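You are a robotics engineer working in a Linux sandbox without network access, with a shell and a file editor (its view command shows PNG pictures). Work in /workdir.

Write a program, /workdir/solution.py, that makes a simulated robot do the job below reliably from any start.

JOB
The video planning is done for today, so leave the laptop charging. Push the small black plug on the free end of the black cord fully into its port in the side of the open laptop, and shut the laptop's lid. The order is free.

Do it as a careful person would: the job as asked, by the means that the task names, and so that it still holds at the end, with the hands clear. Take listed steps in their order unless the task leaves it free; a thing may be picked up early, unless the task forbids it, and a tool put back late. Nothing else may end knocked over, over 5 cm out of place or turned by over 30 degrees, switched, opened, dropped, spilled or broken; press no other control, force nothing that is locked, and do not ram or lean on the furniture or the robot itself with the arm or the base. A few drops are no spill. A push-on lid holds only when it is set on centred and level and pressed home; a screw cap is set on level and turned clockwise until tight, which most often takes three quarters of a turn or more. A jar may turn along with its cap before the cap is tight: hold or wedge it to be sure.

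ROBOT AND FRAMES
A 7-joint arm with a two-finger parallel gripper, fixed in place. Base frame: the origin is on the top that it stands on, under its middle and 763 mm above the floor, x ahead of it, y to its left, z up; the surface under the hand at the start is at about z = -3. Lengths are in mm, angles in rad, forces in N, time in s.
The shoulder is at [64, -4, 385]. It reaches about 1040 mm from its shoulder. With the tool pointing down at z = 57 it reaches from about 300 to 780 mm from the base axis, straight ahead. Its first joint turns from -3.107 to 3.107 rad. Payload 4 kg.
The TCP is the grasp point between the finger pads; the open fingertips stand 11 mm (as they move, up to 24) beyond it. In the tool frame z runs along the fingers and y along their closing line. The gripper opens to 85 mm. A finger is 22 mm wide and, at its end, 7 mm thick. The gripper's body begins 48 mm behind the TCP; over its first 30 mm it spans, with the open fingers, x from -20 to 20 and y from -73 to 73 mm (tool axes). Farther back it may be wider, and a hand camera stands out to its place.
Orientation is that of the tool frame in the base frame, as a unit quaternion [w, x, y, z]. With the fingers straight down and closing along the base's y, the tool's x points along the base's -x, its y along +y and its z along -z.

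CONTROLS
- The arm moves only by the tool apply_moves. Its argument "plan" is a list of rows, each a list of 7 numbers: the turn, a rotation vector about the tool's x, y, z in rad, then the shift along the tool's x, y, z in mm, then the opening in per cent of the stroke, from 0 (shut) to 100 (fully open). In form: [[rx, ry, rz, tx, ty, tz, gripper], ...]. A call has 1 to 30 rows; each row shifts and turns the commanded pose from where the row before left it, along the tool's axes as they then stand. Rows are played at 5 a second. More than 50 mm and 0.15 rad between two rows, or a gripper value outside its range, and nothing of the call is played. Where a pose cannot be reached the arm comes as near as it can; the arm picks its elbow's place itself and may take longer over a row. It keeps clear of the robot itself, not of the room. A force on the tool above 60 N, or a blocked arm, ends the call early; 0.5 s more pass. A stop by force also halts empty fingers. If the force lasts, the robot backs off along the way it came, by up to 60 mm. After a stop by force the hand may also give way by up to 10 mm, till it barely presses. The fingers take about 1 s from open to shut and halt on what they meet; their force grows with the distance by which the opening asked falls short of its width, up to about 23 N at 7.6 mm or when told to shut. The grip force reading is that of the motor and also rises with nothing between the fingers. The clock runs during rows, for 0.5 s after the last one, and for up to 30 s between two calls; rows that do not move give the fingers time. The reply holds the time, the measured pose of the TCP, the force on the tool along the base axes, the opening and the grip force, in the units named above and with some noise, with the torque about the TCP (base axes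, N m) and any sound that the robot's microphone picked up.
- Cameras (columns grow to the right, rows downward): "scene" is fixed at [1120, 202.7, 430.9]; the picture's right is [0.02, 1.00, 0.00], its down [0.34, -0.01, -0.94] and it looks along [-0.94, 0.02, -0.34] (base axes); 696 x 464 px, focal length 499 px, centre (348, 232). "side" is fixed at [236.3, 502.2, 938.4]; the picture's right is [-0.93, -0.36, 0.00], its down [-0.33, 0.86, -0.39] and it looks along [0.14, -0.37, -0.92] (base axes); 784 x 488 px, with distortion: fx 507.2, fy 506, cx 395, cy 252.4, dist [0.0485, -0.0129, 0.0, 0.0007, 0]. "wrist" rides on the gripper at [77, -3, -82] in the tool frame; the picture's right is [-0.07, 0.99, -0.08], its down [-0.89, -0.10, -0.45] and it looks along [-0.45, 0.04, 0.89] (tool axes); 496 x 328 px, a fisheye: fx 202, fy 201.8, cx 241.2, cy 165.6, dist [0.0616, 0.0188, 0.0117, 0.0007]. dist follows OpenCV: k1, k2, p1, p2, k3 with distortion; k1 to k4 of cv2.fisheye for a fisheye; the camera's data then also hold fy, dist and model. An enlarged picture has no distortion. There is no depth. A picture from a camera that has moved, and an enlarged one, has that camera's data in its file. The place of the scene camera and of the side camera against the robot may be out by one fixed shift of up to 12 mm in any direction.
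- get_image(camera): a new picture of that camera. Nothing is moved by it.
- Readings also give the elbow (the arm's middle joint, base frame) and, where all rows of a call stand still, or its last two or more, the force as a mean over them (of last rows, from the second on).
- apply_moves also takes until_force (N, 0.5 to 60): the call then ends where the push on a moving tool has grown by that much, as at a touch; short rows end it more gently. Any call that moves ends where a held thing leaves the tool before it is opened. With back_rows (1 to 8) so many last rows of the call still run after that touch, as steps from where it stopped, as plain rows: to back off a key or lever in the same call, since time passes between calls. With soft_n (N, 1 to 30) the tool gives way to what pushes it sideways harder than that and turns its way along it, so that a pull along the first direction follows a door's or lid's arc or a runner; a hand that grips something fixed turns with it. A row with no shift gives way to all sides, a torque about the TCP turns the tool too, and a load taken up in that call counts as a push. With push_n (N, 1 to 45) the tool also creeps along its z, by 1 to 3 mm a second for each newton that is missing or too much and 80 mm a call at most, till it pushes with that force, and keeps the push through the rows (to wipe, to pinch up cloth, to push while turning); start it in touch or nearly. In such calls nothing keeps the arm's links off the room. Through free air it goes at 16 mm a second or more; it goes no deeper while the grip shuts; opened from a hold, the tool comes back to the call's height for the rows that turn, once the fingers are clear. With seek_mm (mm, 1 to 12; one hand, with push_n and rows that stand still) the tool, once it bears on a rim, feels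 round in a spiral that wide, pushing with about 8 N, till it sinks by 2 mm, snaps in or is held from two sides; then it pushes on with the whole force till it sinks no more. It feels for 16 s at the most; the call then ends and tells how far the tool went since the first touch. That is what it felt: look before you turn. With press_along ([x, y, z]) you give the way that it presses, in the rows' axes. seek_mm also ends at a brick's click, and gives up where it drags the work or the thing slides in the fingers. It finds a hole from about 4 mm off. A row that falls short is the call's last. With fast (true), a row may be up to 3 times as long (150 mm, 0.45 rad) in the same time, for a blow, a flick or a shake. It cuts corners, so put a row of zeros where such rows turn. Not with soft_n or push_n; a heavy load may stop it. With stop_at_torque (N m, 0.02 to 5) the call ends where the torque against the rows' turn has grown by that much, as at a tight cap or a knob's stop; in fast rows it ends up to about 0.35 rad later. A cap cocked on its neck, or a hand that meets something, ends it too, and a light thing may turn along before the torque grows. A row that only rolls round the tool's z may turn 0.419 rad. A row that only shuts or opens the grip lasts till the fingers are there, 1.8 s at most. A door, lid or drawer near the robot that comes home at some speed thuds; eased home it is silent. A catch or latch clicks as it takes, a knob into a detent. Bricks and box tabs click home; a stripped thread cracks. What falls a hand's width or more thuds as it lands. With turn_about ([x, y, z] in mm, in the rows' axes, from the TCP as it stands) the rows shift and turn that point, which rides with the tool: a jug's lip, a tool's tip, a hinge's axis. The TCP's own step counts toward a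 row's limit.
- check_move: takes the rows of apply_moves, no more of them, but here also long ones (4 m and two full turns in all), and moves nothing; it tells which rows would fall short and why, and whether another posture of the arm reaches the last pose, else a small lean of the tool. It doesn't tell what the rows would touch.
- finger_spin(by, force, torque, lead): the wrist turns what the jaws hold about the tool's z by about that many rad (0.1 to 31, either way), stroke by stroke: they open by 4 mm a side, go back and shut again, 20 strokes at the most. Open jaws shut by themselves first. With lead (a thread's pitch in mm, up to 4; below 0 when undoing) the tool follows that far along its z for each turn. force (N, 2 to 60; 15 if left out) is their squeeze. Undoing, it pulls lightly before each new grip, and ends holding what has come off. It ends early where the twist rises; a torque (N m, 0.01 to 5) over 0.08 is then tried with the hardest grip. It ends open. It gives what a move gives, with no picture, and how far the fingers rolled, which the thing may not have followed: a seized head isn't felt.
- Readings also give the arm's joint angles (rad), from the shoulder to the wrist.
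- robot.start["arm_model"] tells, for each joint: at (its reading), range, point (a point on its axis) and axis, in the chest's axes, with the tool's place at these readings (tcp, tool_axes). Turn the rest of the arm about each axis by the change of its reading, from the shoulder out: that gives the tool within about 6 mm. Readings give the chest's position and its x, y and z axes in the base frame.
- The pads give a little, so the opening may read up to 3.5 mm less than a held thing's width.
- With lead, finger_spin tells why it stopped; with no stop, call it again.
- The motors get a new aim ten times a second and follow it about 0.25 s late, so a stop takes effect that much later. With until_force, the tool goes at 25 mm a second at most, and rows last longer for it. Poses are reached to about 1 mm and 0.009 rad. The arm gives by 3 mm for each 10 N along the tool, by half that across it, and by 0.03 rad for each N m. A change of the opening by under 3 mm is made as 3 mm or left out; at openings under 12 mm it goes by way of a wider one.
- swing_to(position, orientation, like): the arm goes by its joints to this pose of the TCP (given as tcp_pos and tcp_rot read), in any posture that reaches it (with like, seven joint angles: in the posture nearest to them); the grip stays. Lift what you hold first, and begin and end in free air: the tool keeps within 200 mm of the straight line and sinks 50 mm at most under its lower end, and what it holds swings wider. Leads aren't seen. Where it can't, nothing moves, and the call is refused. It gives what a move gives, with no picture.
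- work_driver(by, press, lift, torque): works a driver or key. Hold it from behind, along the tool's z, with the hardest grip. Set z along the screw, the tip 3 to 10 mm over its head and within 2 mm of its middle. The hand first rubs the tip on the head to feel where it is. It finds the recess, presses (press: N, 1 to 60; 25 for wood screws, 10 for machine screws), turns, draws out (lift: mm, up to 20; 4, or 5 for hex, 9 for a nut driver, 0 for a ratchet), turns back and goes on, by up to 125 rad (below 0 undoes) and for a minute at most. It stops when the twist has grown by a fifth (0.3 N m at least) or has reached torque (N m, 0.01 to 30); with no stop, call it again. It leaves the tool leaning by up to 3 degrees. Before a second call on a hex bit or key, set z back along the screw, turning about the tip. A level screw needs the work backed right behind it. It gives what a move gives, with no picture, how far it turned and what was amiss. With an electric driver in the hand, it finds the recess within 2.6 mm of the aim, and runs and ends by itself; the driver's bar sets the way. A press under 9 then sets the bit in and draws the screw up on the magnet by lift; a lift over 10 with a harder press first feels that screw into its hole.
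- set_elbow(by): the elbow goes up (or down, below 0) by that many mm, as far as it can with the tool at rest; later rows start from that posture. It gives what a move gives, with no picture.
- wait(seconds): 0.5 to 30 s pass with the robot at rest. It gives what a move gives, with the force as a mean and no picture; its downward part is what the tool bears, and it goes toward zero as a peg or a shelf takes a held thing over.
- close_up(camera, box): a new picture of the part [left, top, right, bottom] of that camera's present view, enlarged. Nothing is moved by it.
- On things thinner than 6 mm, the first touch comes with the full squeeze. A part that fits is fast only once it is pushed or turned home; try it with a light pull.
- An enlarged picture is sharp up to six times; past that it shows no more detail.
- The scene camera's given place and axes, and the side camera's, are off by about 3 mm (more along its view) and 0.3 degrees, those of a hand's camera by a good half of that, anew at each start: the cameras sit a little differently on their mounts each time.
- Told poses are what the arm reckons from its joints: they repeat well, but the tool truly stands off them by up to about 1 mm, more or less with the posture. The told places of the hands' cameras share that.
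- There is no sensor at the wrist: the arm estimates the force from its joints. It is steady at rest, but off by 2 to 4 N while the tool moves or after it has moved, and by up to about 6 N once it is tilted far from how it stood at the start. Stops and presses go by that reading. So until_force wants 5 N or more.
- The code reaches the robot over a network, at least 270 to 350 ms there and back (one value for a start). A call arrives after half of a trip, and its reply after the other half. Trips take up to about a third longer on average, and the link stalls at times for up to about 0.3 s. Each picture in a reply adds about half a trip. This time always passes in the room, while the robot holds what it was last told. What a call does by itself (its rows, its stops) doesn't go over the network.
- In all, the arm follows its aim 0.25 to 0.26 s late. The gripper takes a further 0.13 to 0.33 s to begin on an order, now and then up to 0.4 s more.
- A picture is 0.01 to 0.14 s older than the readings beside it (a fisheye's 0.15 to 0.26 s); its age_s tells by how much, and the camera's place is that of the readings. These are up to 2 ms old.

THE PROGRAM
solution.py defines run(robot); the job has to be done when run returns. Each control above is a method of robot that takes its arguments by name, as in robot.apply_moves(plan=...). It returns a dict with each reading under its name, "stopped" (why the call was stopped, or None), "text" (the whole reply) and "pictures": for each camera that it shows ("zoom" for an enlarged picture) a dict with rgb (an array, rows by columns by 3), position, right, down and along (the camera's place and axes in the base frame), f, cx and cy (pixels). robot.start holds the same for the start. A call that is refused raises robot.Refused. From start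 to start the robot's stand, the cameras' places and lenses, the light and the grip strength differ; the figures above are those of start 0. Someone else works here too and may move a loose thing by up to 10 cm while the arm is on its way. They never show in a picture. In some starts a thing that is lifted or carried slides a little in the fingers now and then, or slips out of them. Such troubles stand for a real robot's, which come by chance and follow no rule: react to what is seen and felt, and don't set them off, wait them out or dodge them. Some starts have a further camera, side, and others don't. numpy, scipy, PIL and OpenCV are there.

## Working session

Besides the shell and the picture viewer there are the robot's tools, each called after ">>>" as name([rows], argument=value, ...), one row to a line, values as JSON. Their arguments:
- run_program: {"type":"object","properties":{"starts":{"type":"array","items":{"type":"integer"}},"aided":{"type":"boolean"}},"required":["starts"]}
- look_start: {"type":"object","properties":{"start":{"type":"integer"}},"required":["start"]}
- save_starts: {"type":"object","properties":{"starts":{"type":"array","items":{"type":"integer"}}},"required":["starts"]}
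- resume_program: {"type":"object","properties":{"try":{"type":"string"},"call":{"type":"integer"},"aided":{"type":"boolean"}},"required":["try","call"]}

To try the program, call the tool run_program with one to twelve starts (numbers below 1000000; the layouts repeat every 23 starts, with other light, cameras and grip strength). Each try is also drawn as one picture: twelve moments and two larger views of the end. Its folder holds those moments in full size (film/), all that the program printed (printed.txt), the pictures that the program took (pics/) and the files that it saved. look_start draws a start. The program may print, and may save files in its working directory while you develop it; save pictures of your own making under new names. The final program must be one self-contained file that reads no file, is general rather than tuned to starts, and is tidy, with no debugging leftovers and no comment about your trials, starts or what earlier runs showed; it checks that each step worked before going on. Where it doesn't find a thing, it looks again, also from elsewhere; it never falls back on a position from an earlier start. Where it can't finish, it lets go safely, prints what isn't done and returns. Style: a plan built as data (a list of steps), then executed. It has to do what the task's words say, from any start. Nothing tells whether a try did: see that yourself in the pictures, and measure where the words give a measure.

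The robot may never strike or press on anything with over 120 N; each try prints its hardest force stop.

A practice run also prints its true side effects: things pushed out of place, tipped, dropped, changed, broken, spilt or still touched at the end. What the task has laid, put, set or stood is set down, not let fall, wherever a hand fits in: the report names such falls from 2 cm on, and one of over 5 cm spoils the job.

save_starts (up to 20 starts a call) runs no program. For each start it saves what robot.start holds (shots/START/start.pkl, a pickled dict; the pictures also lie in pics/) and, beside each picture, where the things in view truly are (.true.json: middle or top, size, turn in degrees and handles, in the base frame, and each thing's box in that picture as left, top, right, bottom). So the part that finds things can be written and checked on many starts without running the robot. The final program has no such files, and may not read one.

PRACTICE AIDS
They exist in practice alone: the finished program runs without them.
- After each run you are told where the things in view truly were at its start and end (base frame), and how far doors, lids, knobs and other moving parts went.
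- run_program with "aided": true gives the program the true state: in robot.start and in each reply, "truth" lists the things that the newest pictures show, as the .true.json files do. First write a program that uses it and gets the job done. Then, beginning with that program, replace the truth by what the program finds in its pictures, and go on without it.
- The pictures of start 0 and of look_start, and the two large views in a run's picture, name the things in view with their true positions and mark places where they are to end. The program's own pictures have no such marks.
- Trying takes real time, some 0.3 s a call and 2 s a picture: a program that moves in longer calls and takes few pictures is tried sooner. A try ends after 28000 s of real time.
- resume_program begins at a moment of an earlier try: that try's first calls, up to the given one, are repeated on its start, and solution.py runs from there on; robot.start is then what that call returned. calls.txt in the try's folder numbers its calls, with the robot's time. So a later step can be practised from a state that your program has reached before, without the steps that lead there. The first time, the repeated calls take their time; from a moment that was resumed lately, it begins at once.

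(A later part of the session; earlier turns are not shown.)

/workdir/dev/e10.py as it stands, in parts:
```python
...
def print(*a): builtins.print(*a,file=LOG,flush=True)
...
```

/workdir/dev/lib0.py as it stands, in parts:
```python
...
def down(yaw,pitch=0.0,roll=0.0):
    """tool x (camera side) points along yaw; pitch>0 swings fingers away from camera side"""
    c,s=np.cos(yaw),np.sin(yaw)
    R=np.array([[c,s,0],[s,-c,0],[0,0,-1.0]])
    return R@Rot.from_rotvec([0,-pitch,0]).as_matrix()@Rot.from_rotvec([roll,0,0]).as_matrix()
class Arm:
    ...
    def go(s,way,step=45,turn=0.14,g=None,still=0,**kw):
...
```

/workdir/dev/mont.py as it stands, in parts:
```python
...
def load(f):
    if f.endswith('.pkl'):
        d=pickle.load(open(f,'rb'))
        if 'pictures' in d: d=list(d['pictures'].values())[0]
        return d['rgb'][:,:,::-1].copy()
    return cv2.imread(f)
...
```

```bash
cd /workdir && cat dev/lib0.py && cat dev/e10.py
```

```text
import numpy as np, cv2, pickle
from scipy.spatial.transform import Rotation as Rot

def quat_to_R(q): return Rot.from_quat([q[1],q[2],q[3],q[0]]).as_matrix()
def R_to_quat(R):
    x,y,z,w=Rot.from_matrix(R).as_quat(); return [float(w),float(x),float(y),float(z)]
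def down(yaw,pitch=0.0,roll=0.0):
    """tool x (camera side) points along yaw; pitch>0 swings fingers away from camera side"""
    c,s=np.cos(yaw),np.sin(yaw)
    R=np.array([[c,s,0],[s,-c,0],[0,0,-1.0]])
    return R@Rot.from_rotvec([0,-pitch,0]).as_matrix()@Rot.from_rotvec([roll,0,0]).as_matrix()
class Arm:
    verbose=False
    def __init__(s,robot):
        s.r=robot; s.take(robot.start); s.cp=s.p.copy(); s.cR=s.R.copy(); s.g=min(100,robot.start['grip_width']/0.85); s.n=0
    def take(s,rep):
        s.last=rep
        if 'tcp_pos' in rep:
            s.p=np.array(rep['tcp_pos'],float); s.R=quat_to_R(rep['tcp_rot'])
        return rep
    def rows(s,way,step=45,turn=0.14,g=None):
        p,R=s.cp,s.cR; out=[]
        g=s.g if g is None else g
        for (p1,R1) in way:
            p1=np.array(p1,float)
            rv=Rot.from_matrix(R.T@R1).as_rotvec()
            n=max(1,int(np.ceil(np.linalg.norm(p1-p)/step)),int(np.ceil(np.linalg.norm(rv)/turn)))
            d=(p1-p)/n; dR=Rot.from_rotvec(rv/n).as_matrix()
            for i in range(n):
                out.append([*map(float,rv/n),*map(float,R.T@d),float(g)]); R=R@dR; p=p+d
        return out,p,R
    def go(s,way,step=45,turn=0.14,g=None,still=0,**kw):
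        rows,p,R=s.rows(way,step,turn,g)
        if g is not None: s.g=g
        rows+= [[0,0,0,0,0,0,s.g]]*still
        for i in range(0,len(rows),30):
            rep=s.take(s.r.apply_moves(plan=rows[i:i+30],**kw))
            if rep['stopped']: break
        s.cp,s.cR=p,R
        if s.verbose: print('go',np.round(p,1),'at',s.p,'F',rep['contact_force'],'w',rep['grip_width'],rep['stopped'])
        if rep['stopped']: s.cp,s.cR=s.p.copy(),s.R.copy()
        return rep
    def save(s,name,rep):
        pickle.dump(rep,open(name+'.pkl','wb'))
    def pic(s,name,cam='wrist',box=None):
        rep=s.r.get_image(camera=cam) if box is None else s.r.close_up(camera=cam,box=[int(b) for b in box])
        s.save(name,rep)
        return list(rep['pictures'].values())[0]
def project(c,P):
    P=np.atleast_2d(P)-c['position']
    x,y,z=P@c['right'],P@c['down'],P@c['along']
    fy=c.get('fy',c['f'])
    if c.get('model')=='fisheye':
        r=np.hypot(x,y)+1e-9; t=np.arctan2(r,z); k=c['dist']
        td=t*(1+k[0]*t**2+k[1]*t**4+k[2]*t**6+k[3]*t**8)
        a,b=x/r*td,y/r*td
    else:
        a,b=x/z,y/z
        if c.get('dist') is not None:
            k1,k2,p1,p2,k3=c['dist']; r2=a*a+b*b; m=1+k1*r2+k2*r2**2+k3*r2**3
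            a,b=a*m+2*p1*a*b+p2*(r2+2*a*a),b*m+p1*(r2+2*b*b)+2*p2*a*b
    return np.stack([c['cx']+c['f']*a,c['cy']+fy*b],-1)
def box_at(c,P,zoom):
    h,w=c['rgb'].shape[:2]; u,v=project(c,P)[0]; bw,bh=w/zoom,h/zoom
    l=np.clip(u-bw/2,0,w-bw); t=np.clip(v-bh/2,0,h-bh)
    return [l,t,l+bw,t+bh]
import builtins
LOG=open('log.txt','w')
def print(*a): builtins.print(*a,file=LOG,flush=True)
T={}
def tr(rep):
    for t in rep['truth']: T[t['name']]=t
    return T['laptop lid']['pivot'],T['laptop lid']['now']
up=np.array([0,0,1.])
def lap():
    lid=T['laptop lid']; piv=np.array(lid['pivot']); ax=-np.array(lid['axis']); ax/=np.linalg.norm(ax); return piv,ax,np.cross(up,ax),np.arctan2(ax[1],ax[0])
def run(robot):
    A=Arm(robot); tr(robot.start)
    rep=A.take(robot.swing_to(position=[400,250,370],orientation=R_to_quat(down(0)),like=[0.6, 0.4, 0, 1.4, 0, 1.3, -0.4]))
    A.cp,A.cR=np.array([400,250,370.]),down(0)
    piv,ax,back,ly=lap(); a0=T['laptop lid']['now']; rad=np.radians; L=211
    u=lambda a: -back*np.cos(rad(a))+up*np.sin(rad(a))
    n=lambda a: back*np.sin(rad(a))+up*np.cos(rad(a))
    Rt=lambda b,lean=0.3: Rot.from_rotvec(ax*rad(90-b)).as_matrix()@down(ly,-lean)
    c0=piv-ax*20
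    grip=lambda a,d: (c0+u(a)*(L-d)+n(a)*4.3-Rt(a)[:,2]*24,Rt(a))
    def rep_(tag,rep): print(tag,np.round(A.p-A.cp,1),np.round(Rot.from_matrix(A.cR.T@A.R).as_rotvec(),3),rep['contact_force'],rep['wrist_torque'][0],rep['grip_width'],rep['stopped'],rep.get('heard'),tr(rep))
    rep=A.go([(grip(a0,-40)[0]+up*50,Rt(a0)),grip(a0,-40),grip(a0,46)],g=60); print(rep['joint angles'],rep['elbow']); rep_('in',rep)
    rep_('shut',A.go([],g=0,still=1))
    for a in [120,105,90,70,48]:
        b=a0 if a==120 else last
        rep_(a,A.go([grip(x,47) for x in np.linspace(b,a,int((b-a)/3)+2)[1:]])); last=a
        if a==90: A.pic('mid')
    w=36
    def fork(a,b):
        ph=rad(b-a); d=min(46,(w-3-6*np.cos(ph))/max(1e-3,np.sin(ph))); R=Rt(b,0.3*(90-b)/42)
        B=c0+u(a)*(L-d)+n(a)*7.3
        return B-R@[0,-w/2,23.5],R
    rep_('open',A.go([],g=w/.85,still=1))
    rep_('turn',A.go([fork(48,b) for b in np.linspace(52,90,8)]))
    rep_('fork',A.go([fork(a,90) for a in np.linspace(45,22,8)]))
    R=down(ly); tip=lambda a:(c0+u(a)*160+n(a)*7.3+back*7+up*24.5,R)
    A.go([(A.cp+up*25,R),(tip(22)[0]+up*20,R)]); A.go([],g=0,still=1)
    rep_('press',A.go([tip(a) for a in np.linspace(22,4,8)]))
    rep_('home',A.go([tip(-5)],step=3,until_force=8))
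    A.go([(A.cp+up*150,R)])
```

```bash
cd /workdir && cat dev/e5.py && cat dev/mont.py && ls runs && ls runs/012_start1 && cat runs/012_start1/calls.txt
```

```text
import builtins
LOG=open('log.txt','w')
def print(*a): builtins.print(*a,file=LOG,flush=True)
T={}
def tr(rep):
    for t in rep['truth']: T[t['name']]=t
    return [(T[n]['centre'],T[n].get('yaw',T[n].get('now')),T[n].get('tilt')) for n in('charging plug','laptop charging port','laptop lid') if n in T]
up=np.array([0,0,1.])
def zoom(A,name,c,P,half):
    P=np.array(P,float); u,v=project(c,P)[0]; r=c['f']*np.arctan(half/np.linalg.norm(P-c['position']))
    z=A.pic(name,box=[max(0,u-r),max(0,v-r),min(496,u+r),min(328,v+r)]); tr(pickle.load(open(name+'.pkl','rb'))); return z
def run(robot):
    A=Arm(robot); A.verbose=True; print(tr(robot.start))
    cam=A.R.T@(robot.start['pictures']['wrist']['position']-A.p)
    rep=A.take(robot.swing_to(position=[400,250,370],orientation=R_to_quat(down(0)),like=[0.6, 0.4, 0, 1.4, 0, 1.3, -0.4]))
    print(rep['joint angles'],rep['stopped'],tr(rep)); A.cp,A.cR=np.array([400,250,370.]),down(0)
    def lap():
        lid=T['laptop lid']; piv=np.array(lid['pivot']); ax=-np.array(lid['axis']); ax/=np.linalg.norm(ax); return piv,ax,np.cross(up,ax),np.arctan2(ax[1],ax[0])
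    piv,ax,back,ly=lap()
    c=A.pic('a'); zoom(A,'a_lap',c,piv-back*106,190); zoom(A,'a_lid',c,piv+back*60+up*100,230)
    port=piv+ax*153-back*46+[0,0,-4]
    R=down(ly); ctr=port+ax*140-back*30
    A.go([(ctr+ax*10+up*380-R@cam,R)]); print(tr(A.last))
    c=A.pic('b'); zoom(A,'b_plug',c,ctr,130); zoom(A,'b_lap',c,piv-back*106+ax*40,170)
    for k in range(3):
        plug=np.array(T['charging plug']['centre']); py=np.radians(T['charging plug']['yaw']-90); R=down(py)
        A.go([(plug+up*170-R@cam+R[:,0]*15,R)],still=1); print(tr(A.last))
        if np.linalg.norm(plug-T['charging plug']['centre'])<5: break
    c=A.pic('c'); zoom(A,'c_plug',c,plug,45)
    piv,ax,back,ly=lap(); port=piv+ax*153-back*46+[0,0,-4]
    R=down(ly)
    A.go([(port+ax*110+up*55,R)],still=1); c=A.pic('d'); zoom(A,'d_side',c,port-back*30,90); zoom(A,'d_port',c,port,35); print(tr(A.last))
    port=np.array(T['laptop charging port']['centre']); print('rel',(port-piv)@ax,(port-piv)@back,(port-piv)@up)
    A.go([(port+ax*45+up*45,R)],still=1); c=A.pic('e'); zoom(A,'e_port',c,port,30)
    for k in range(3):
        plug=np.array(T['charging plug']['centre']); py=np.radians(T['charging plug']['yaw']-90); R=down(py); gp=plug+R[:,0]*4
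        A.go([(gp+up*50,R)],g=35); print(tr(A.last))
        if np.linalg.norm(plug-T['charging plug']['centre'])<3: break
    A.go([(gp+up*32,R)],still=1); c=A.pic('f'); zoom(A,'f_plug',c,plug,28)
    A.go([(gp+up*10,R)],step=2,until_force=6); zt=A.p[2]; A.cp=A.p.copy(); print('table',zt,T['charging plug']['foot_top_z'])
    A.go([(A.cp+up*2,R)]); A.go([],g=0,still=2); zg=A.p[2]
    c=A.pic('g'); u,v=project(c,A.p+A.R@[-14,0,21])[0]; box=[u-30,v-30,u+30,v+30]
    A.pic('g_hand',box=box); print(tr(A.last),A.R.T@(T['charging plug']['centre']-A.p))
    A.go([(A.cp+up*25,R)],step=12); R=down(ly)
    A.go([(np.r_[(port+ax*45)[:2],zg+25],R)],step=20); A.pic('h_hand',box=box); print(tr(A.last),A.R.T@(T['charging plug']['centre']-A.p))
    A.go([(np.r_[(port+ax*38)[:2],zg+2],R)],step=12,still=1)
    A.go([(A.cp+np.r_[(port+ax*36)[:2],zg+2]-A.p,R)],still=1)
    A.pic('i_hand',box=box); print(tr(A.last),A.R.T@(T['charging plug']['centre']-A.p))
    A.go([(A.cp-ax*5,R)],still=1); print(tr(A.last))
    rep=A.go([],still=10,push_n=10,seek_mm=3,press_along=[-1,0,0]); print('seek',rep.get('heard'),rep['time_s'],tr(rep),A.R.T@(T['charging plug']['centre']-A.p))
    res=[rep.get('heard'),round((T['charging plug']['centre']-lap()[0])@ax-153,1),rep['stopped'] and rep['stopped'][18:60]]
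    A.pic('j_hand',box=box)
    A.go([],g=35,still=1); A.go([(A.cp+up*50,R)]); A.go([(port+ax*12+up*160-R@cam,R)],still=1); c=A.pic('k'); zoom(A,'k_seat',c,port+ax*12,30)
    piv,ax,back,ly=lap(); a0=T['laptop lid']['now']; R=down(ly+np.pi/2)
    at=lambda a,r: piv+ax*30+r*(-back*np.cos(np.radians(a))+up*np.sin(np.radians(a)))
    A.go([(A.cp+ax*60-back*20+up*100,down(ly)),(A.cp+ax*60+up*220,down(ly)),(at(a0,212)+back*35+up*110,R)],g=0)
    A.go([(at(a0,212)+back*35,R)]); way=[]
    for a in [a0,110,100,90,80,70,60,50,40,30,20,10,4]:
        way.append((at(a,212)+back*16 if a>=90 else at(a,187)+(back*np.sin(np.radians(a))+up*np.cos(np.radians(a)))*5+back*11+up*24,R))
    rep=A.go(way,step=13); res.append(rep.get('heard'))
    rep=A.go([(A.cp-up*25,R)],step=2,until_force=8); res+=[rep.get('heard'),A.p[2]-zt]; A.cp=A.p.copy()
    A.go([(A.cp+up*100,R),([400,250,370],down(0))],g=100); c=A.pic('l'); zoom(A,'l_lap',c,piv-back*106,190);zoom(A,'l_seat',c,port+ax*12,60)
    print(res); builtins.print(res)
import sys,pickle,cv2,numpy as np
def load(f):
    if f.endswith('.pkl'):
        d=pickle.load(open(f,'rb'))
        if 'pictures' in d: d=list(d['pictures'].values())[0]
        return d['rgb'][:,:,::-1].copy()
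    return cv2.imread(f)
def mont(ims,cols,out,gamma=1.0):
    H=max(i.shape[0] for i in ims);W=max(i.shape[1] for i in ims)
    rows=(len(ims)+cols-1)//cols
    M=np.zeros((H*rows,W*cols,3),np.uint8)
    for k,i in enumerate(ims):
        if i.ndim==2: i=cv2.cvtColor(i,cv2.COLOR_GRAY2BGR)
        M[k//cols*H:k//cols*H+i.shape[0],k%cols*W:k%cols*W+i.shape[1]]=i
    M=(255*(M/255.)**gamma).astype(np.uint8)
    cv2.imwrite(out,M)
if __name__=='__main__':
    mont([load(f) for f in sys.argv[3:]],int(sys.argv[1]),'dev/m.png',float(sys.argv[2]))
003_start0
004_start0
005_start0
006_start0
007_start1
007_start10
007_start11
007_start12
007_start2
007_start3
007_start4
007_start5
007_start6
007_start7
007_start8
007_start9
008_start1
009_start1
010_start1
010_start3
010_start4
011_start1
011_start24
011_start3
011_start47
012_start1
012_start10
012_start47
calls.txt
film
film.png
log.txt
mid.pkl
pics
printed.txt
solution.py
1 9.6 s swing_to
2 13.0 s apply_moves
3 15.6 s apply_moves
4 17.0 s apply_moves
5 19.0 s apply_moves
6 21.1 s apply_moves
7 21.5 s get_image
8 23.9 s apply_moves
9 25.1 s apply_moves
10 26.8 s apply_moves
11 29.3 s apply_moves
12 31.7 s apply_moves
13 33.0 s apply_moves
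14 34.7 s apply_moves
15 37.1 s apply_moves
16 39.7 s apply_moves
17 41.4 s apply_moves
```

```bash
cd /workdir && cat runs/012_start1/log.txt && cat runs/012_start10/log.txt | head -5 && python3 -c "
import pickle
d=pickle.load(open('shots/0/start.pkl','rb'))
import pprint
pprint.pprint(d['arm_model'])
print(d.keys())
print(d['text'])
"; cat shots/0/pics/000_wrist.true.json | head -120
```

```text
[1.274, 1.199, 0.216, 0.89, 0.278, 1.587, -1.22] [179.9, 374.1, 537.0]
in [-0.3 -0.4  0.8] [ 0.001 -0.003 -0.001] [-1.0, -1.4, 2.4] 0.34 51.3 None None ([387.0, 312.0, 2.0], 127.4)
shut [ 0.1  0.3 -1.2] [ 0.001 -0.     0.002] [-0.7, 0.7, 2.2] 0.32 4.3 None None ([387.0, 312.0, 2.0], 127.1)
120 [-0.1  0.8 -0.6] [0.005 0.002 0.001] [-0.7, 3.1, -0.9] 0.23 4.3 None None ([387.0, 312.0, 2.0], 119.8)
105 [-0.4  0.8 -0.2] [ 0.004  0.004 -0.   ] [-2.3, 3.3, -0.1] 0.13 4.3 None None ([387.0, 312.0, 2.0], 104.9)
90 [-0.  -0.5 -0. ] [0.003 0.005 0.001] [0.1, -0.2, 2.3] 0.37 4.3 None None ([387.0, 312.0, 2.0], 89.5)
70 [ 0.2 -0.5  0.4] [0.004 0.003 0.001] [-1.0, 0.1, 0.3] -0.23 4.3 None None ([388.0, 312.0, 2.0], 69.8)
48 [ 5.9 51.4 32.3] [-0.316  0.007 -0.097] [2.4, -1.5, 3.9] -0.12 4.3 None None ([388.0, 311.0, 2.0], 66.9)
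open [ 5.5 51.5 31.9] [-0.316  0.003 -0.095] [0.6, 0.7, 0.9] -0.18 35.9 None None ([388.0, 311.0, 2.0], 66.9)
turn [ 5.3 56.5 32.9] [-0.332 -0.002  0.001] [-0.4, 1.2, 0.6] -0.23 35.9 None None ([388.0, 311.0, 2.0], 66.9)
fork [ 3.9 40.5 52.8] [-0.33  -0.002  0.003] [-1.1, -0.2, 1.3] 0.04 35.9 None None ([388.0, 311.0, 2.0], 41.7)
press [ 2.  21.8 47.2] [-0.33  -0.002  0.001] [-1.0, 0.6, 0.0] -0.18 0.0 None None ([388.0, 311.0, 2.0], 23.6)
home [ 1.2 13.9 48.5] [-0.33  -0.002  0.001] [-2.2, 0.6, 0.5] -0.22 0.0 None None ([388.0, 311.0, 2.0], 9.3)
[1.473, 1.248, 0.569, 0.328, -0.026, 2.053, -1.025] [106.0, 398.0, 515.2]
in [  5.5  30.9 123.8] [ 0.049 -0.016  0.008] [0.7, 0.5, 0.9] -0.18 51.1 None None ([304.0, 390.0, 9.0], 127.4)
shut [  5.5  30.9 123.8] [ 0.049 -0.016  0.008] [0.8, 0.6, 0.8] -0.19 0.0 None None ([304.0, 390.0, 9.0], 127.4)
120 [  5.3  30.4 123.4] [ 0.05  -0.017  0.009] [-1.5, 1.5, -1.0] -0.33 0.0 None None ([304.0, 390.0, 9.0], 127.4)
105 [  6.1  28.7 120.5] [ 0.05  -0.017  0.014] [-0.8, -0.6, -0.6] 0.0 0.0 None None ([304.0, 390.0, 9.0], 127.4)
{'at': [0.8402, 0.69359, 1.54374, 1.73433, -0.70511, 1.42942, -2.326],
 'axis': [[0.0, 0.0, 1.0],
          [-0.7448, 0.6673, 0.0],
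          [-0.4266, -0.4761, -0.769],
          [0.4928, 0.5906, -0.639],
          [-0.6788, 0.7204, 0.1422],
          [0.7281, 0.6855, 0.0032],
          [-0.0014, -0.0032, 1.0]],
 'point': [[60.0, 0.0, -128.3],
           [64.0, -3.6, 0.0],
           [158.5, 92.3, 161.8],
           [251.4, 196.2, 319.5],
           [396.0, 49.9, 285.8],
           [468.1, -26.3, 270.7],
           [468.4, -25.7, 103.3]],
 'range': [[-3.05433, 3.05433],
           [-2.19911, 2.19911],
           [-3.05433, 3.05433],
           [0.03491, 2.53073],
           [-3.05433, 3.05433],
           [-2.04204, 2.04204],
           [-3.05433, 3.05433]],
 'slides': [False, False, False, False, False, False, False],
 'tcp': [468.6, -25.2, -38.8],
 'tool_axes': [[-1.0, -0.0001, -0.0014],
               [-0.0001, 1.0, 0.0032],
               [0.0014, 0.0032, -1.0]]}
dict_keys(['stopped', 'text', 'time_s', 'tcp_pos', 'tcp_rot', 'contact_force', 'wrist_torque', 'grip_width', 'gripper_force', 'joint angles', 'elbow', 'chest position', 'chest axes', 'pictures', 'arm_model'])
time_s: 0.0
tcp_pos: [468.4, -25.3, 346.1]
tcp_rot: [0.001, 0.0, 1.0, 0.002]
contact_force: [0.0, 0.0, 0.0]
wrist_torque: [0.0, 0.0, 0.0]
grip_width: 85.3
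gripper_force: 0.0
joint angles: [0.84, 0.693, 1.543, 1.735, -0.705, 1.429, -2.327]
elbow: [251.1, 195.9, 703.9]
chest position: [-0.1, 0.1, 384.8]
chest axes: [[1.0, -0.0003, 0.0], [0.0003, 1.0, 0.0], [0.0, 0.0, 1.0]]
{"time_s": 0.0, "things": [{"name": "charging plug", "centre": [601.0, 286.0, 2.0], "size": [11.0, 10.0, 46.0], "yaw": 122.0, "tilt": 90, "foot_top_z": [-3.0, 7.0], "box": [349, 145, 356, 159]}, {"name": "laptop lid", "centre": [328.0, 447.0, 88.0], "handles": [[326.0, 509.0, 169.0]], "moves": "turns", "axis": [-1.0, -0.04, 0.0], "pivot": [330.0, 379.0, 8.0], "now": 127.4, "shut_open": [0.0, 127.0], "box": [352, -65, 500, 127]}, {"name": "sealed resin bottle", "centre": [435.0, 6.0, 72.0], "size": [58.0, 58.0, 150.0], "yaw": 69.0, "tilt": 0, "foot_top_z": [-3.0, 147.0], "box": [228, 75, 264, 112]}, {"name": "sealed hardener bottle", "centre": [578.0, 50.0, 72.0], "size": [58.0, 58.0, 150.0], "yaw": 12.0, "tilt": 0, "foot_top_z": [-3.0, 147.0], "box": [252, 140, 289, 192]}, {"name": "usb stick", "centre": [599.0, 200.0, 1.0], "size": [18.0, 8.0, 54.0], "yaw": 26.0, "tilt": 90, "foot_top_z": [-3.0, 6.0], "box": [313, 146, 334, 161]}, {"name": "trackpad", "centre": [336.0, 217.0, 7.0], "handles": [[336.0, 217.0, 9.0]], "moves": "slides", "axis": [0.0, 0.0, -1.0], "now": -0.0, "shut_open": [0.0, 1.0], "box": [313, 3, 368, 79]}]}
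```

View /workdir/runs/012_start1/film.png

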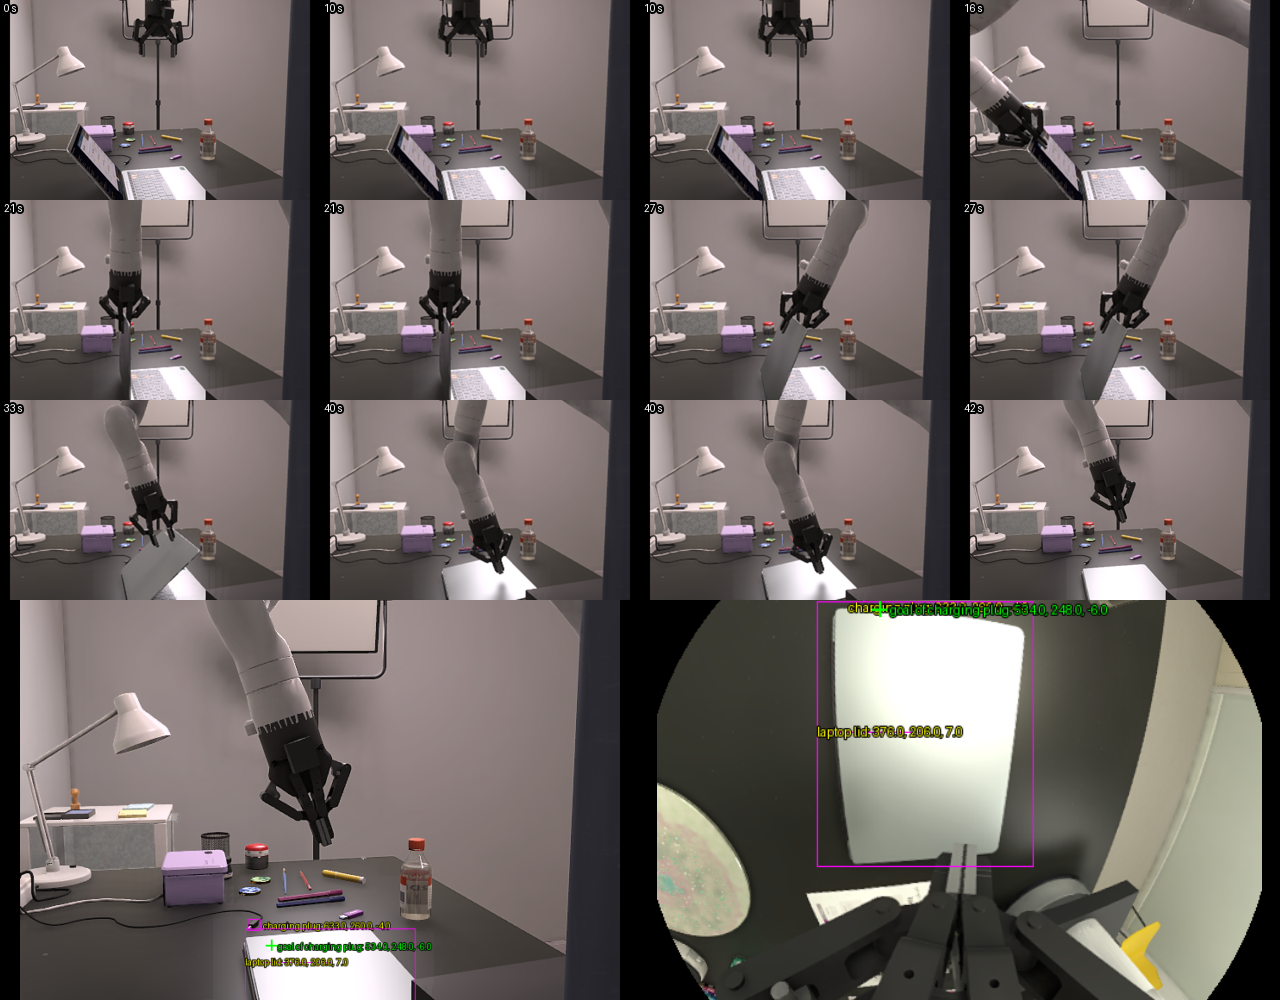

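```bash
cd /workdir && cat runs/007_start1/log.txt | tail -22 && cat dev/e6.py && cat runs/008_start1/log.txt runs/009_start1/log.txt 2>/dev/null | cut -c1-200 | head -70
```

```text
go [636.6 258.   15.6] at [636.5 258.1  15.9] F [-1.3, 2.1, 0.2] w 30.0 None
go [636.6 258.   15.6] at [636.6 258.1  15.6] F [-1.3, 2.1, 0.2] w 10.8 None
[([634.0, 261.0, -4.0], 56.0, 90), ([532.0, 250.0, -2.0], 84.0, 90), ([394.0, 380.0, 82.0], 127.4, None)] [-3.74227314 -0.83977096 19.61173568]
go [636.6 258.   40.6] at [636.5 257.5  40.7] F [-1.0, -0.2, 0.1] w 10.8 None
go [576.7 245.   40.6] at [576.3 244.7  40.3] F [0.3, 1.7, -0.5] w 10.8 None
[([573.0, 245.0, 19.0], 84.0, 91), ([532.0, 250.0, -2.0], 84.0, 90), ([394.0, 380.0, 82.0], 127.4, None)] [-3.39122796  0.18957669 21.28693575]
go [569.8 245.8  17.6] at [569.2 245.3  17.2] F [0.8, 1.0, 1.5] w 10.8 None
go [568.3 246.5  18. ] at [568.5 245.8  17.3] F [0.2, 1.4, 1.3] w 10.8 None
[([565.0, 246.0, -4.0], 84.0, 91), ([532.0, 250.0, -2.0], 84.0, 90), ([394.0, 380.0, 82.0], 127.4, None)] [-3.57883152  0.31812837 21.28545887]
go [563.4 247.1  18. ] at [563.5 246.6  17.4] F [-0.2, 0.2, 0.0] w 10.8 None
[([560.0, 247.0, -4.0], 84.0, 91), ([532.0, 250.0, -2.0], 84.0, 90), ([394.0, 380.0, 82.0], 127.4, None)]
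go [563.4 247.1  18. ] at [484.  255.5  19.2] F [1.1, 0.0, 0.8] w 10.8 None
seek snap 52.2 [([481.0, 256.0, -2.0], 83.0, 89), ([467.0, 258.0, -2.0], 82.0, 90), ([335.0, 392.0, 82.0], 127.4, None)] [-3.96638043 -0.07419919 21.0464325 ]
go [563.4 247.1  18. ] at [483.5 255.6  18.9] F [-0.4, 0.7, 0.7] w 29.2 None
go [563.4 247.1  68. ] at [481.1 255.1  69. ] F [-0.1, -0.1, 1.3] w 29.7 None
go [471.9 254.9  76.6] at [389.1 263.7  73.1] F [1.1, -0.5, -0.8] w 29.2 None
go [379.2 482.4 280.4] at [289.1 493.2 271.7] F [0.2, -0.2, 1.3] w 0.0 None
go [379.2 482.4 170.4] at [293.9 493.1 161.7] F [-0.1, 1.0, 1.3] w 0.0 None
go [328.4 147.3  44. ] at [257.8 244.2 190.4] F [-0.1, 2.0, 0.5] w 10.5 stopped in row 26: the force on the tool passed its limit at 71 N (the readings are from after the stop); the commanded pose is now the measured one
go [257.8 244.2 165.4] at [257.5 246.5 166.6] F [-0.5, 3.2, 3.3] w 0.0 None
go [400. 250. 370.] at [401.5 247.7 368.5] F [0.0, 0.6, -1.5] w 85.3 None
['snap', np.float64(9.7), None, None, None, np.float64(153.0)]
import builtins
LOG=open('log.txt','w')
def print(*a): builtins.print(*a,file=LOG,flush=True)
T={}
def tr(rep):
    for t in rep['truth']: T[t['name']]=t
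    return T['charging plug']['centre'],T['laptop lid']['pivot'],T['laptop lid']['now']
up=np.array([0,0,1.])
def run(robot):
    A=Arm(robot); A.g=0; tr(robot.start)
    ly=np.radians(-6.3); R=down(ly); ax=R[:,0]; back=np.cross(up,ax)
    A.cp=np.array([563.4,247.1,18.]); A.cR=R; p0=A.cp-ax*2
    loc=lambda: np.round(np.array([ax,back,up])@(A.p+A.R@[-27,0,21]-p0-R@[-27,0,21]),1)
    for dz in [0,1,2,3,4]:
        for dy in [-1,0,1,2]:
            A.go([(p0+back*dy+up*dz,R)],still=1); a=loc()
            rep=A.go([(A.cp-ax*6,R)],step=1,still=2)
            print(dy,dz,a,loc(),np.round(rep['mean force'],1),rep.get('heard'),tr(rep)[1])
            A.go([(A.cp+ax*7,R)],step=4)
    A.go([(p0+back*0.5+up*2,R)],still=1)
    for k in range(20):
        rep=A.go([(A.cp-ax*1.3,R)],still=2); print(k,loc(),np.round(rep['mean force'],1),rep.get('heard'),tr(rep))
    A.go([],g=35,still=1); A.go([(A.cp+up*50,R)])
    lid=T['laptop lid']; piv=np.array(lid['pivot']); a0=lid['now']; R=down(ly+np.pi/2)
    at=lambda a,r: piv+r*(-back*np.cos(np.radians(a))+up*np.sin(np.radians(a)))
    A.go([(A.cp+up*220,down(ly)),(at(a0,212)+back*35+up*110,R)],g=0)
    A.go([(at(a0,212)+back*35,R)])
    for a in [a0,124,121,118,115,110,105,100,95,90,85,80,70,60,50,40]:
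        rep=A.go([(at(a,212)+back*16 if a>=90 else at(a,187)+(back*np.sin(np.radians(a))+up*np.cos(np.radians(a)))*5+back*11+up*24,R)],step=8,still=2)
        print(a,np.round(rep['mean force'],1),tr(rep)[1:])
        if np.linalg.norm(T['laptop lid']['pivot']-piv)>40: break
-1 0 [-0.  -0.9 -0.7] [-5.7 -0.5  0. ] [ 1.3  3.  -0. ] None [387.0, 312.0, 2.0]
0 0 [-0.4 -0.5 -0.6] [-5.4 -0.3 -0. ] [ 0.9 -0.1  0.7] None [387.0, 312.0, 2.0]
1 0 [ 0.3  1.1 -0.4] [-5.3 -0.3 -0.1] [ 1.1 -1.9  2.2] None [387.0, 312.0, 2.0]
2 0 [-0.1  2.1 -0.9] [-2.5  1.4  0.5] [ 5.4 -0.7  2.1] None [386.0, 312.0, 2.0]
-1 1 [ 0.2 -1.2  0.2] [-5.4 -1.4 -0. ] [ 0.8 -1.2  1.4] None [386.0, 312.0, 2.0]
0 1 [0.3 0.1 0.4] [-2.7 -0.4  1. ] [ 4.6 -0.7 -0.4] None [386.0, 312.0, 2.0]
1 1 [-0.1  1.   0.8] [-3.2  0.3  0.9] [3.7 1.  1.3] None [386.0, 312.0, 2.0]
2 1 [0.  2.5 0.4] [-3.3  1.5  1.2] [ 3.   0.1 -0.4] None [386.0, 312.0, 2.0]
-1 2 [-0.1 -1.3  1.6] [-5.6 -1.6  1.4] [-0.4 -0.3  0.6] None [386.0, 312.0, 2.0]
0 2 [-0.2 -0.3  1.4] [-3.3 -0.3  2.1] [ 3.8  0.2 -0.9] None [385.0, 312.0, 2.0]
1 2 [-0.   0.8  1. ] [-3.2  0.9  1.7] [ 3.2 -1.  -2.3] None [385.0, 312.0, 2.0]
2 2 [0.2 2.2 1.9] [-3.6  1.5  2. ] [ 5.2 -1.5 -0.5] None [385.0, 312.0, 2.0]
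-1 3 [ 0.1 -1.2  2.4] [-6.1 -1.2  1.6] [ 0.8  0.2 -4.6] None [385.0, 312.0, 2.0]
0 3 [-0.   0.1  2.2] [-6.1 -0.9  1.4] [-0.4 -0.1 -2. ] None [385.0, 312.0, 2.0]
1 3 [0.2 1.  2.1] [-5.4  0.7  1.6] [ 1.3  1.3 -2.3] None [385.0, 313.0, 2.0]
2 3 [-0.2  2.5  2.6] [-6.3  1.4  1.3] [0.2 1.2 0.7] None [385.0, 314.0, 2.0]
-1 4 [ 0.4 -1.3  3.4] [-3.6 -1.4  3.9] [ 3.2  1.1 -1.9] None [385.0, 314.0, 2.0]
0 4 [-0.2  0.   3.4] [-3.5  0.   4.1] [ 3.5  0.9 -1.1] None [385.0, 314.0, 2.0]
1 4 [0.  1.1 3.9] [-3.7  0.9  3.6] [ 2.2 -0.1 -1.1] None [385.0, 314.0, 2.0]
2 4 [0.  2.1 3.3] [-3.6  2.1  3.8] [ 2.  -1.  -0.7] None [385.0, 314.0, 2.0]
0 [-1.2  0.7  2. ] [-1.2 -0.1 -0.9] None ([557.0, 248.0, -3.0], [385.0, 314.0, 2.0], 127.4)
1 [-2.5  0.8  1.4] [-1.2 -0.1 -0.7] None ([555.0, 249.0, -3.0], [385.0, 314.0, 2.0], 127.4)
2 [-3.4  0.   1.4] [-0.3  0.1 -1.1] None ([554.0, 248.0, -3.0], [385.0, 314.0, 2.0], 127.4)
3 [-3.4  0.1  1.3] [ 2.2 -0.4 -1.6] None ([554.0, 248.0, -3.0], [385.0, 314.0, 2.0], 127.4)
4 [-3.5  0.1  1.6] [ 3.7 -0.8 -1.9] None ([554.0, 248.0, -2.0], [385.0, 314.0, 2.0], 127.4)
5 [-4.5 -0.2  2.4] [ 4.1 -0.  -1.3] None ([553.0, 248.0, -2.0], [384.0, 314.0, 2.0], 127.4)
6 [-4.5 -0.2  2.4] [ 4.7 -0.7 -1.2] None ([553.0, 248.0, -2.0], [384.0, 314.0, 2.0], 127.4)
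7 [-5.7 -0.3  3.1] [ 5.5 -0.4 -1. ] None ([552.0, 248.0, -1.0], [383.0, 314.0, 2.0], 127.4)
8 [-12.3   0.1   1.3] [ 2.5 -0.3 -1. ] None ([546.0, 249.0, -3.0], [379.0, 314.0, 2.0], 127.4)
9 [-12.6  -0.    1.4] [-0.7 -0.9 -1.8] None ([545.0, 249.0, -3.0], [379.0, 314.0, 2.0], 127.4)
10 [-14.    0.1   1.4] [-0.4 -0.8 -1.5] None ([544.0, 249.0, -3.0], [379.0, 314.0, 2.0], 127.4)
11 [-15.2   0.1   1.4] [ 0.2 -0.7 -1.7] None ([543.0, 249.0, -3.0], [379.0, 314.0, 2.0], 127.4)
12 [-17.2   0.5   1.5] [ 0.6  0.2 -1.1] None ([541.0, 250.0, -3.0], [378.0, 315.0, 2.0], 127.4)
13 [-17.7   0.5   1.5] [ 1.   0.3 -0.9] None ([540.0, 250.0, -3.0], [378.0, 315.0, 2.0], 127.4)
14 [-20.    0.2   1.6] [ 0.7 -0.  -1.1] None ([538.0, 250.0, -3.0], [376.0, 315.0, 2.0], 127.4)
15 [-20.3   0.3   1.5] [ 1.4 -0.2 -1.4] None ([538.0, 250.0, -3.0], [375.0, 315.0, 2.0], 127.4)
16 [-22.2   0.4   1.6] [ 1.5 -0.8 -1. ] None ([536.0, 251.0, -3.0], [374.0, 316.0, 2.0], 127.4)
17 [-22.7   0.7   1.6] [ 1.9 -0.8 -1. ] None ([535.0, 251.0, -3.0], [373.0, 316.0, 2.0], 127.4)
18 [-24.8   0.3   1.5] [ 1.6 -0.5 -1.1] None ([533.0, 251.0, -3.0], [371.0, 316.0, 2.0], 127.4)
19 [-25.3   0.3   1.5] [ 2.2 -0.7 -1.1] None ([533.0, 251.0, -3.0], [371.0, 316.0, 2.0], 127.4)
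127.4 [ 1.   0.7 -0.6] ([371.0, 316.0, 2.0], 127.4)
124 [2.2 0.4 0.2] ([370.0, 308.0, 2.0], 127.1)
121 [-0.1  1.5 -0.9] ([369.0, 298.0, 2.0], 126.9)
118 [-1.2  0.6  1.7] ([368.0, 292.0, 2.0], 126.8)
115 [-2.   0.7  0.8] ([368.0, 291.0, 2.0], 126.9)
110 [-1.4  0.4  0.4] ([368.0, 291.0, 2.0], 126.9)
105 [ 0.8  0.8 -0.2] ([368.0, 291.0, 2.0], 126.9)
100 [-0.4  0.9  0.8] ([368.0, 291.0, 2.0], 126.9)
95 [0.2 1.8 1.4] ([368.0, 291.0, 2.0], 126.9)
90 [-0.9  2.3 -1.1] ([368.0, 291.0, 2.0], 126.9)
85 [0.  0.4 0.2] ([368.0, 291.0, 2.0], 126.9)
80 [-0.9  2.3  0.3] ([368.0, 291.0, 2.0], 126.9)
70 [-0.6  1.4  0.8] ([368.0, 291.0, 2.0], 126.9)
60 [-1.   0.9 -0.1] ([368.0, 291.0, 2.0], 126.9)
50 [2.1 0.5 0.4] ([368.0, 291.0, 2.0], 126.9)
40 [-0.1  0.8 -0.8] ([368.0, 291.0, 2.0], 126.9)
0 [ -1.  -14.8  -0.9] [ 0.2  0.  -0.8] [ 0.6  1.6 -0.9] [387.0, 312.0, 2.0]
1 [ -2.3 -14.5  -1.2] [ 0.2  0.3 -1.1] [ 0.3  1.5 -0.2] [387.0, 312.0, 2.0]
2 [ -3.3 -15.5  -1.2] [ 0.4 -0.6 -1. ] [ 1.1  1.4 -0.9] [387.0, 312.0, 2.0]
3 [ -3.3 -15.5  -1.1] [ 1.6 -0.8 -0.8] [ 4.   0.8 -1.6] [387.0, 312.0, 2.0]
4 [ -3.4 -15.4  -0.8] [ 2.8 -0.8 -0.5] [ 5.5  0.9 -2.1] [387.0, 312.0, 2.0]
5 [ -4.  -15.8  -0. ] [ 3.4 -1.4  0.3] [ 6.   1.3 -1.8] [386.0, 312.0, 2.0]
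6 [ -4.9 -15.9   0.4] [ 3.8 -1.5  0.7] [ 6.7  0.1 -0.9] [385.0, 312.0, 2.0]
7 [ -5.7 -16.1   0.8] [ 4.3 -1.8  1.2] [7.2 0.2 0. ] [385.0, 313.0, 2.0]
8 [ -5.9 -16.    0.8] [ 5.3 -1.8  1.2] [ 8.2 -0.4  0. ] [384.0, 313.0, 2.0]
9 [ -7.9 -16.1   1.5] [ 4.8 -1.8  1.7] [ 7.8 -0.7  0.2] [383.0, 313.0, 2.0]
10 [-13.8 -14.7  -0.4] [ 0.5  0.1 -0.5] [ 2.8  0.1 -0.3] [377.0, 314.0, 2.0]
11 [-15.4 -15.3  -0.1] [ 0.2 -0.4 -0.2] [ 2.7  0.3 -0.1] [376.0, 315.0, 2.0]
12 [-17.1 -14.3  -0.5] [-0.1  0.5 -0.6] [2. 0. 0.] [375.0, 315.0, 2.0]
13 [-17.5 -14.4  -0.7] [ 0.7  0.4 -0.7] [ 2.2 -0.3  0.1] [374.0, 315.0, 2.0]
```

```bash
cd /workdir && cat > dev/e11.py <<'EOF'
import builtins
LOG=open('log.txt','w')
def print(*a): builtins.print(*a,file=LOG,flush=True)
T={}
up=np.array([0,0,1.])
def tr(rep):
    for t in rep['truth']: T[t['name']]=t
    lid=T['laptop lid']; piv=np.array(lid['pivot']); ax=-np.array(lid['axis']); ax/=np.linalg.norm(ax)
    return round((T['charging plug']['centre']-np.array(T['laptop charging port']['centre']))@ax,1),T['laptop lid']['pivot'],T['laptop lid']['now']
def run(robot):
    A=Arm(robot); A.g=0; tr(robot.start)
    ly=np.radians(-6.3); R=down(ly); ax=R[:,0]; back=np.cross(up,ax)
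    A.cp=np.array([563.4,247.1,18.]); A.cR=R; p0=A.cp-ax*2
    loc=lambda: np.round(np.array([ax,back,up])@(A.p+A.R@[-27,0,21]-p0-R@[-27,0,21]),1)
    def rp(tag,rep): print(tag,loc(),np.round((A.p-A.cp)@ax,1),np.round(rep.get('mean force',rep['contact_force']),1),rep.get('heard'),tr(rep),rep['stopped'])
    rp('pre',A.go([(p0+up*1.5,R)],still=1))
    for d,st in [(15,4),(8,4),(8,8),(12,12)]:
        rep=A.go([(A.cp-ax*d,R)],step=st,still=2); rp((d,st),rep)
        if rep.get('heard'): break
    print(rep['text'])
    for k in range(8):
        rp('pull',A.go([(A.cp+ax*2,R)],step=1,still=2))
    A.go([],g=35,still=1); A.go([(A.cp+up*50,R)])
    print(robot.apply_moves(plan=[[0,0,0,50,0,0,35]]*12)['text'])
EOF
cat dev/lib0.py dev/e11.py > solution.py
```

```text
(no output)
```

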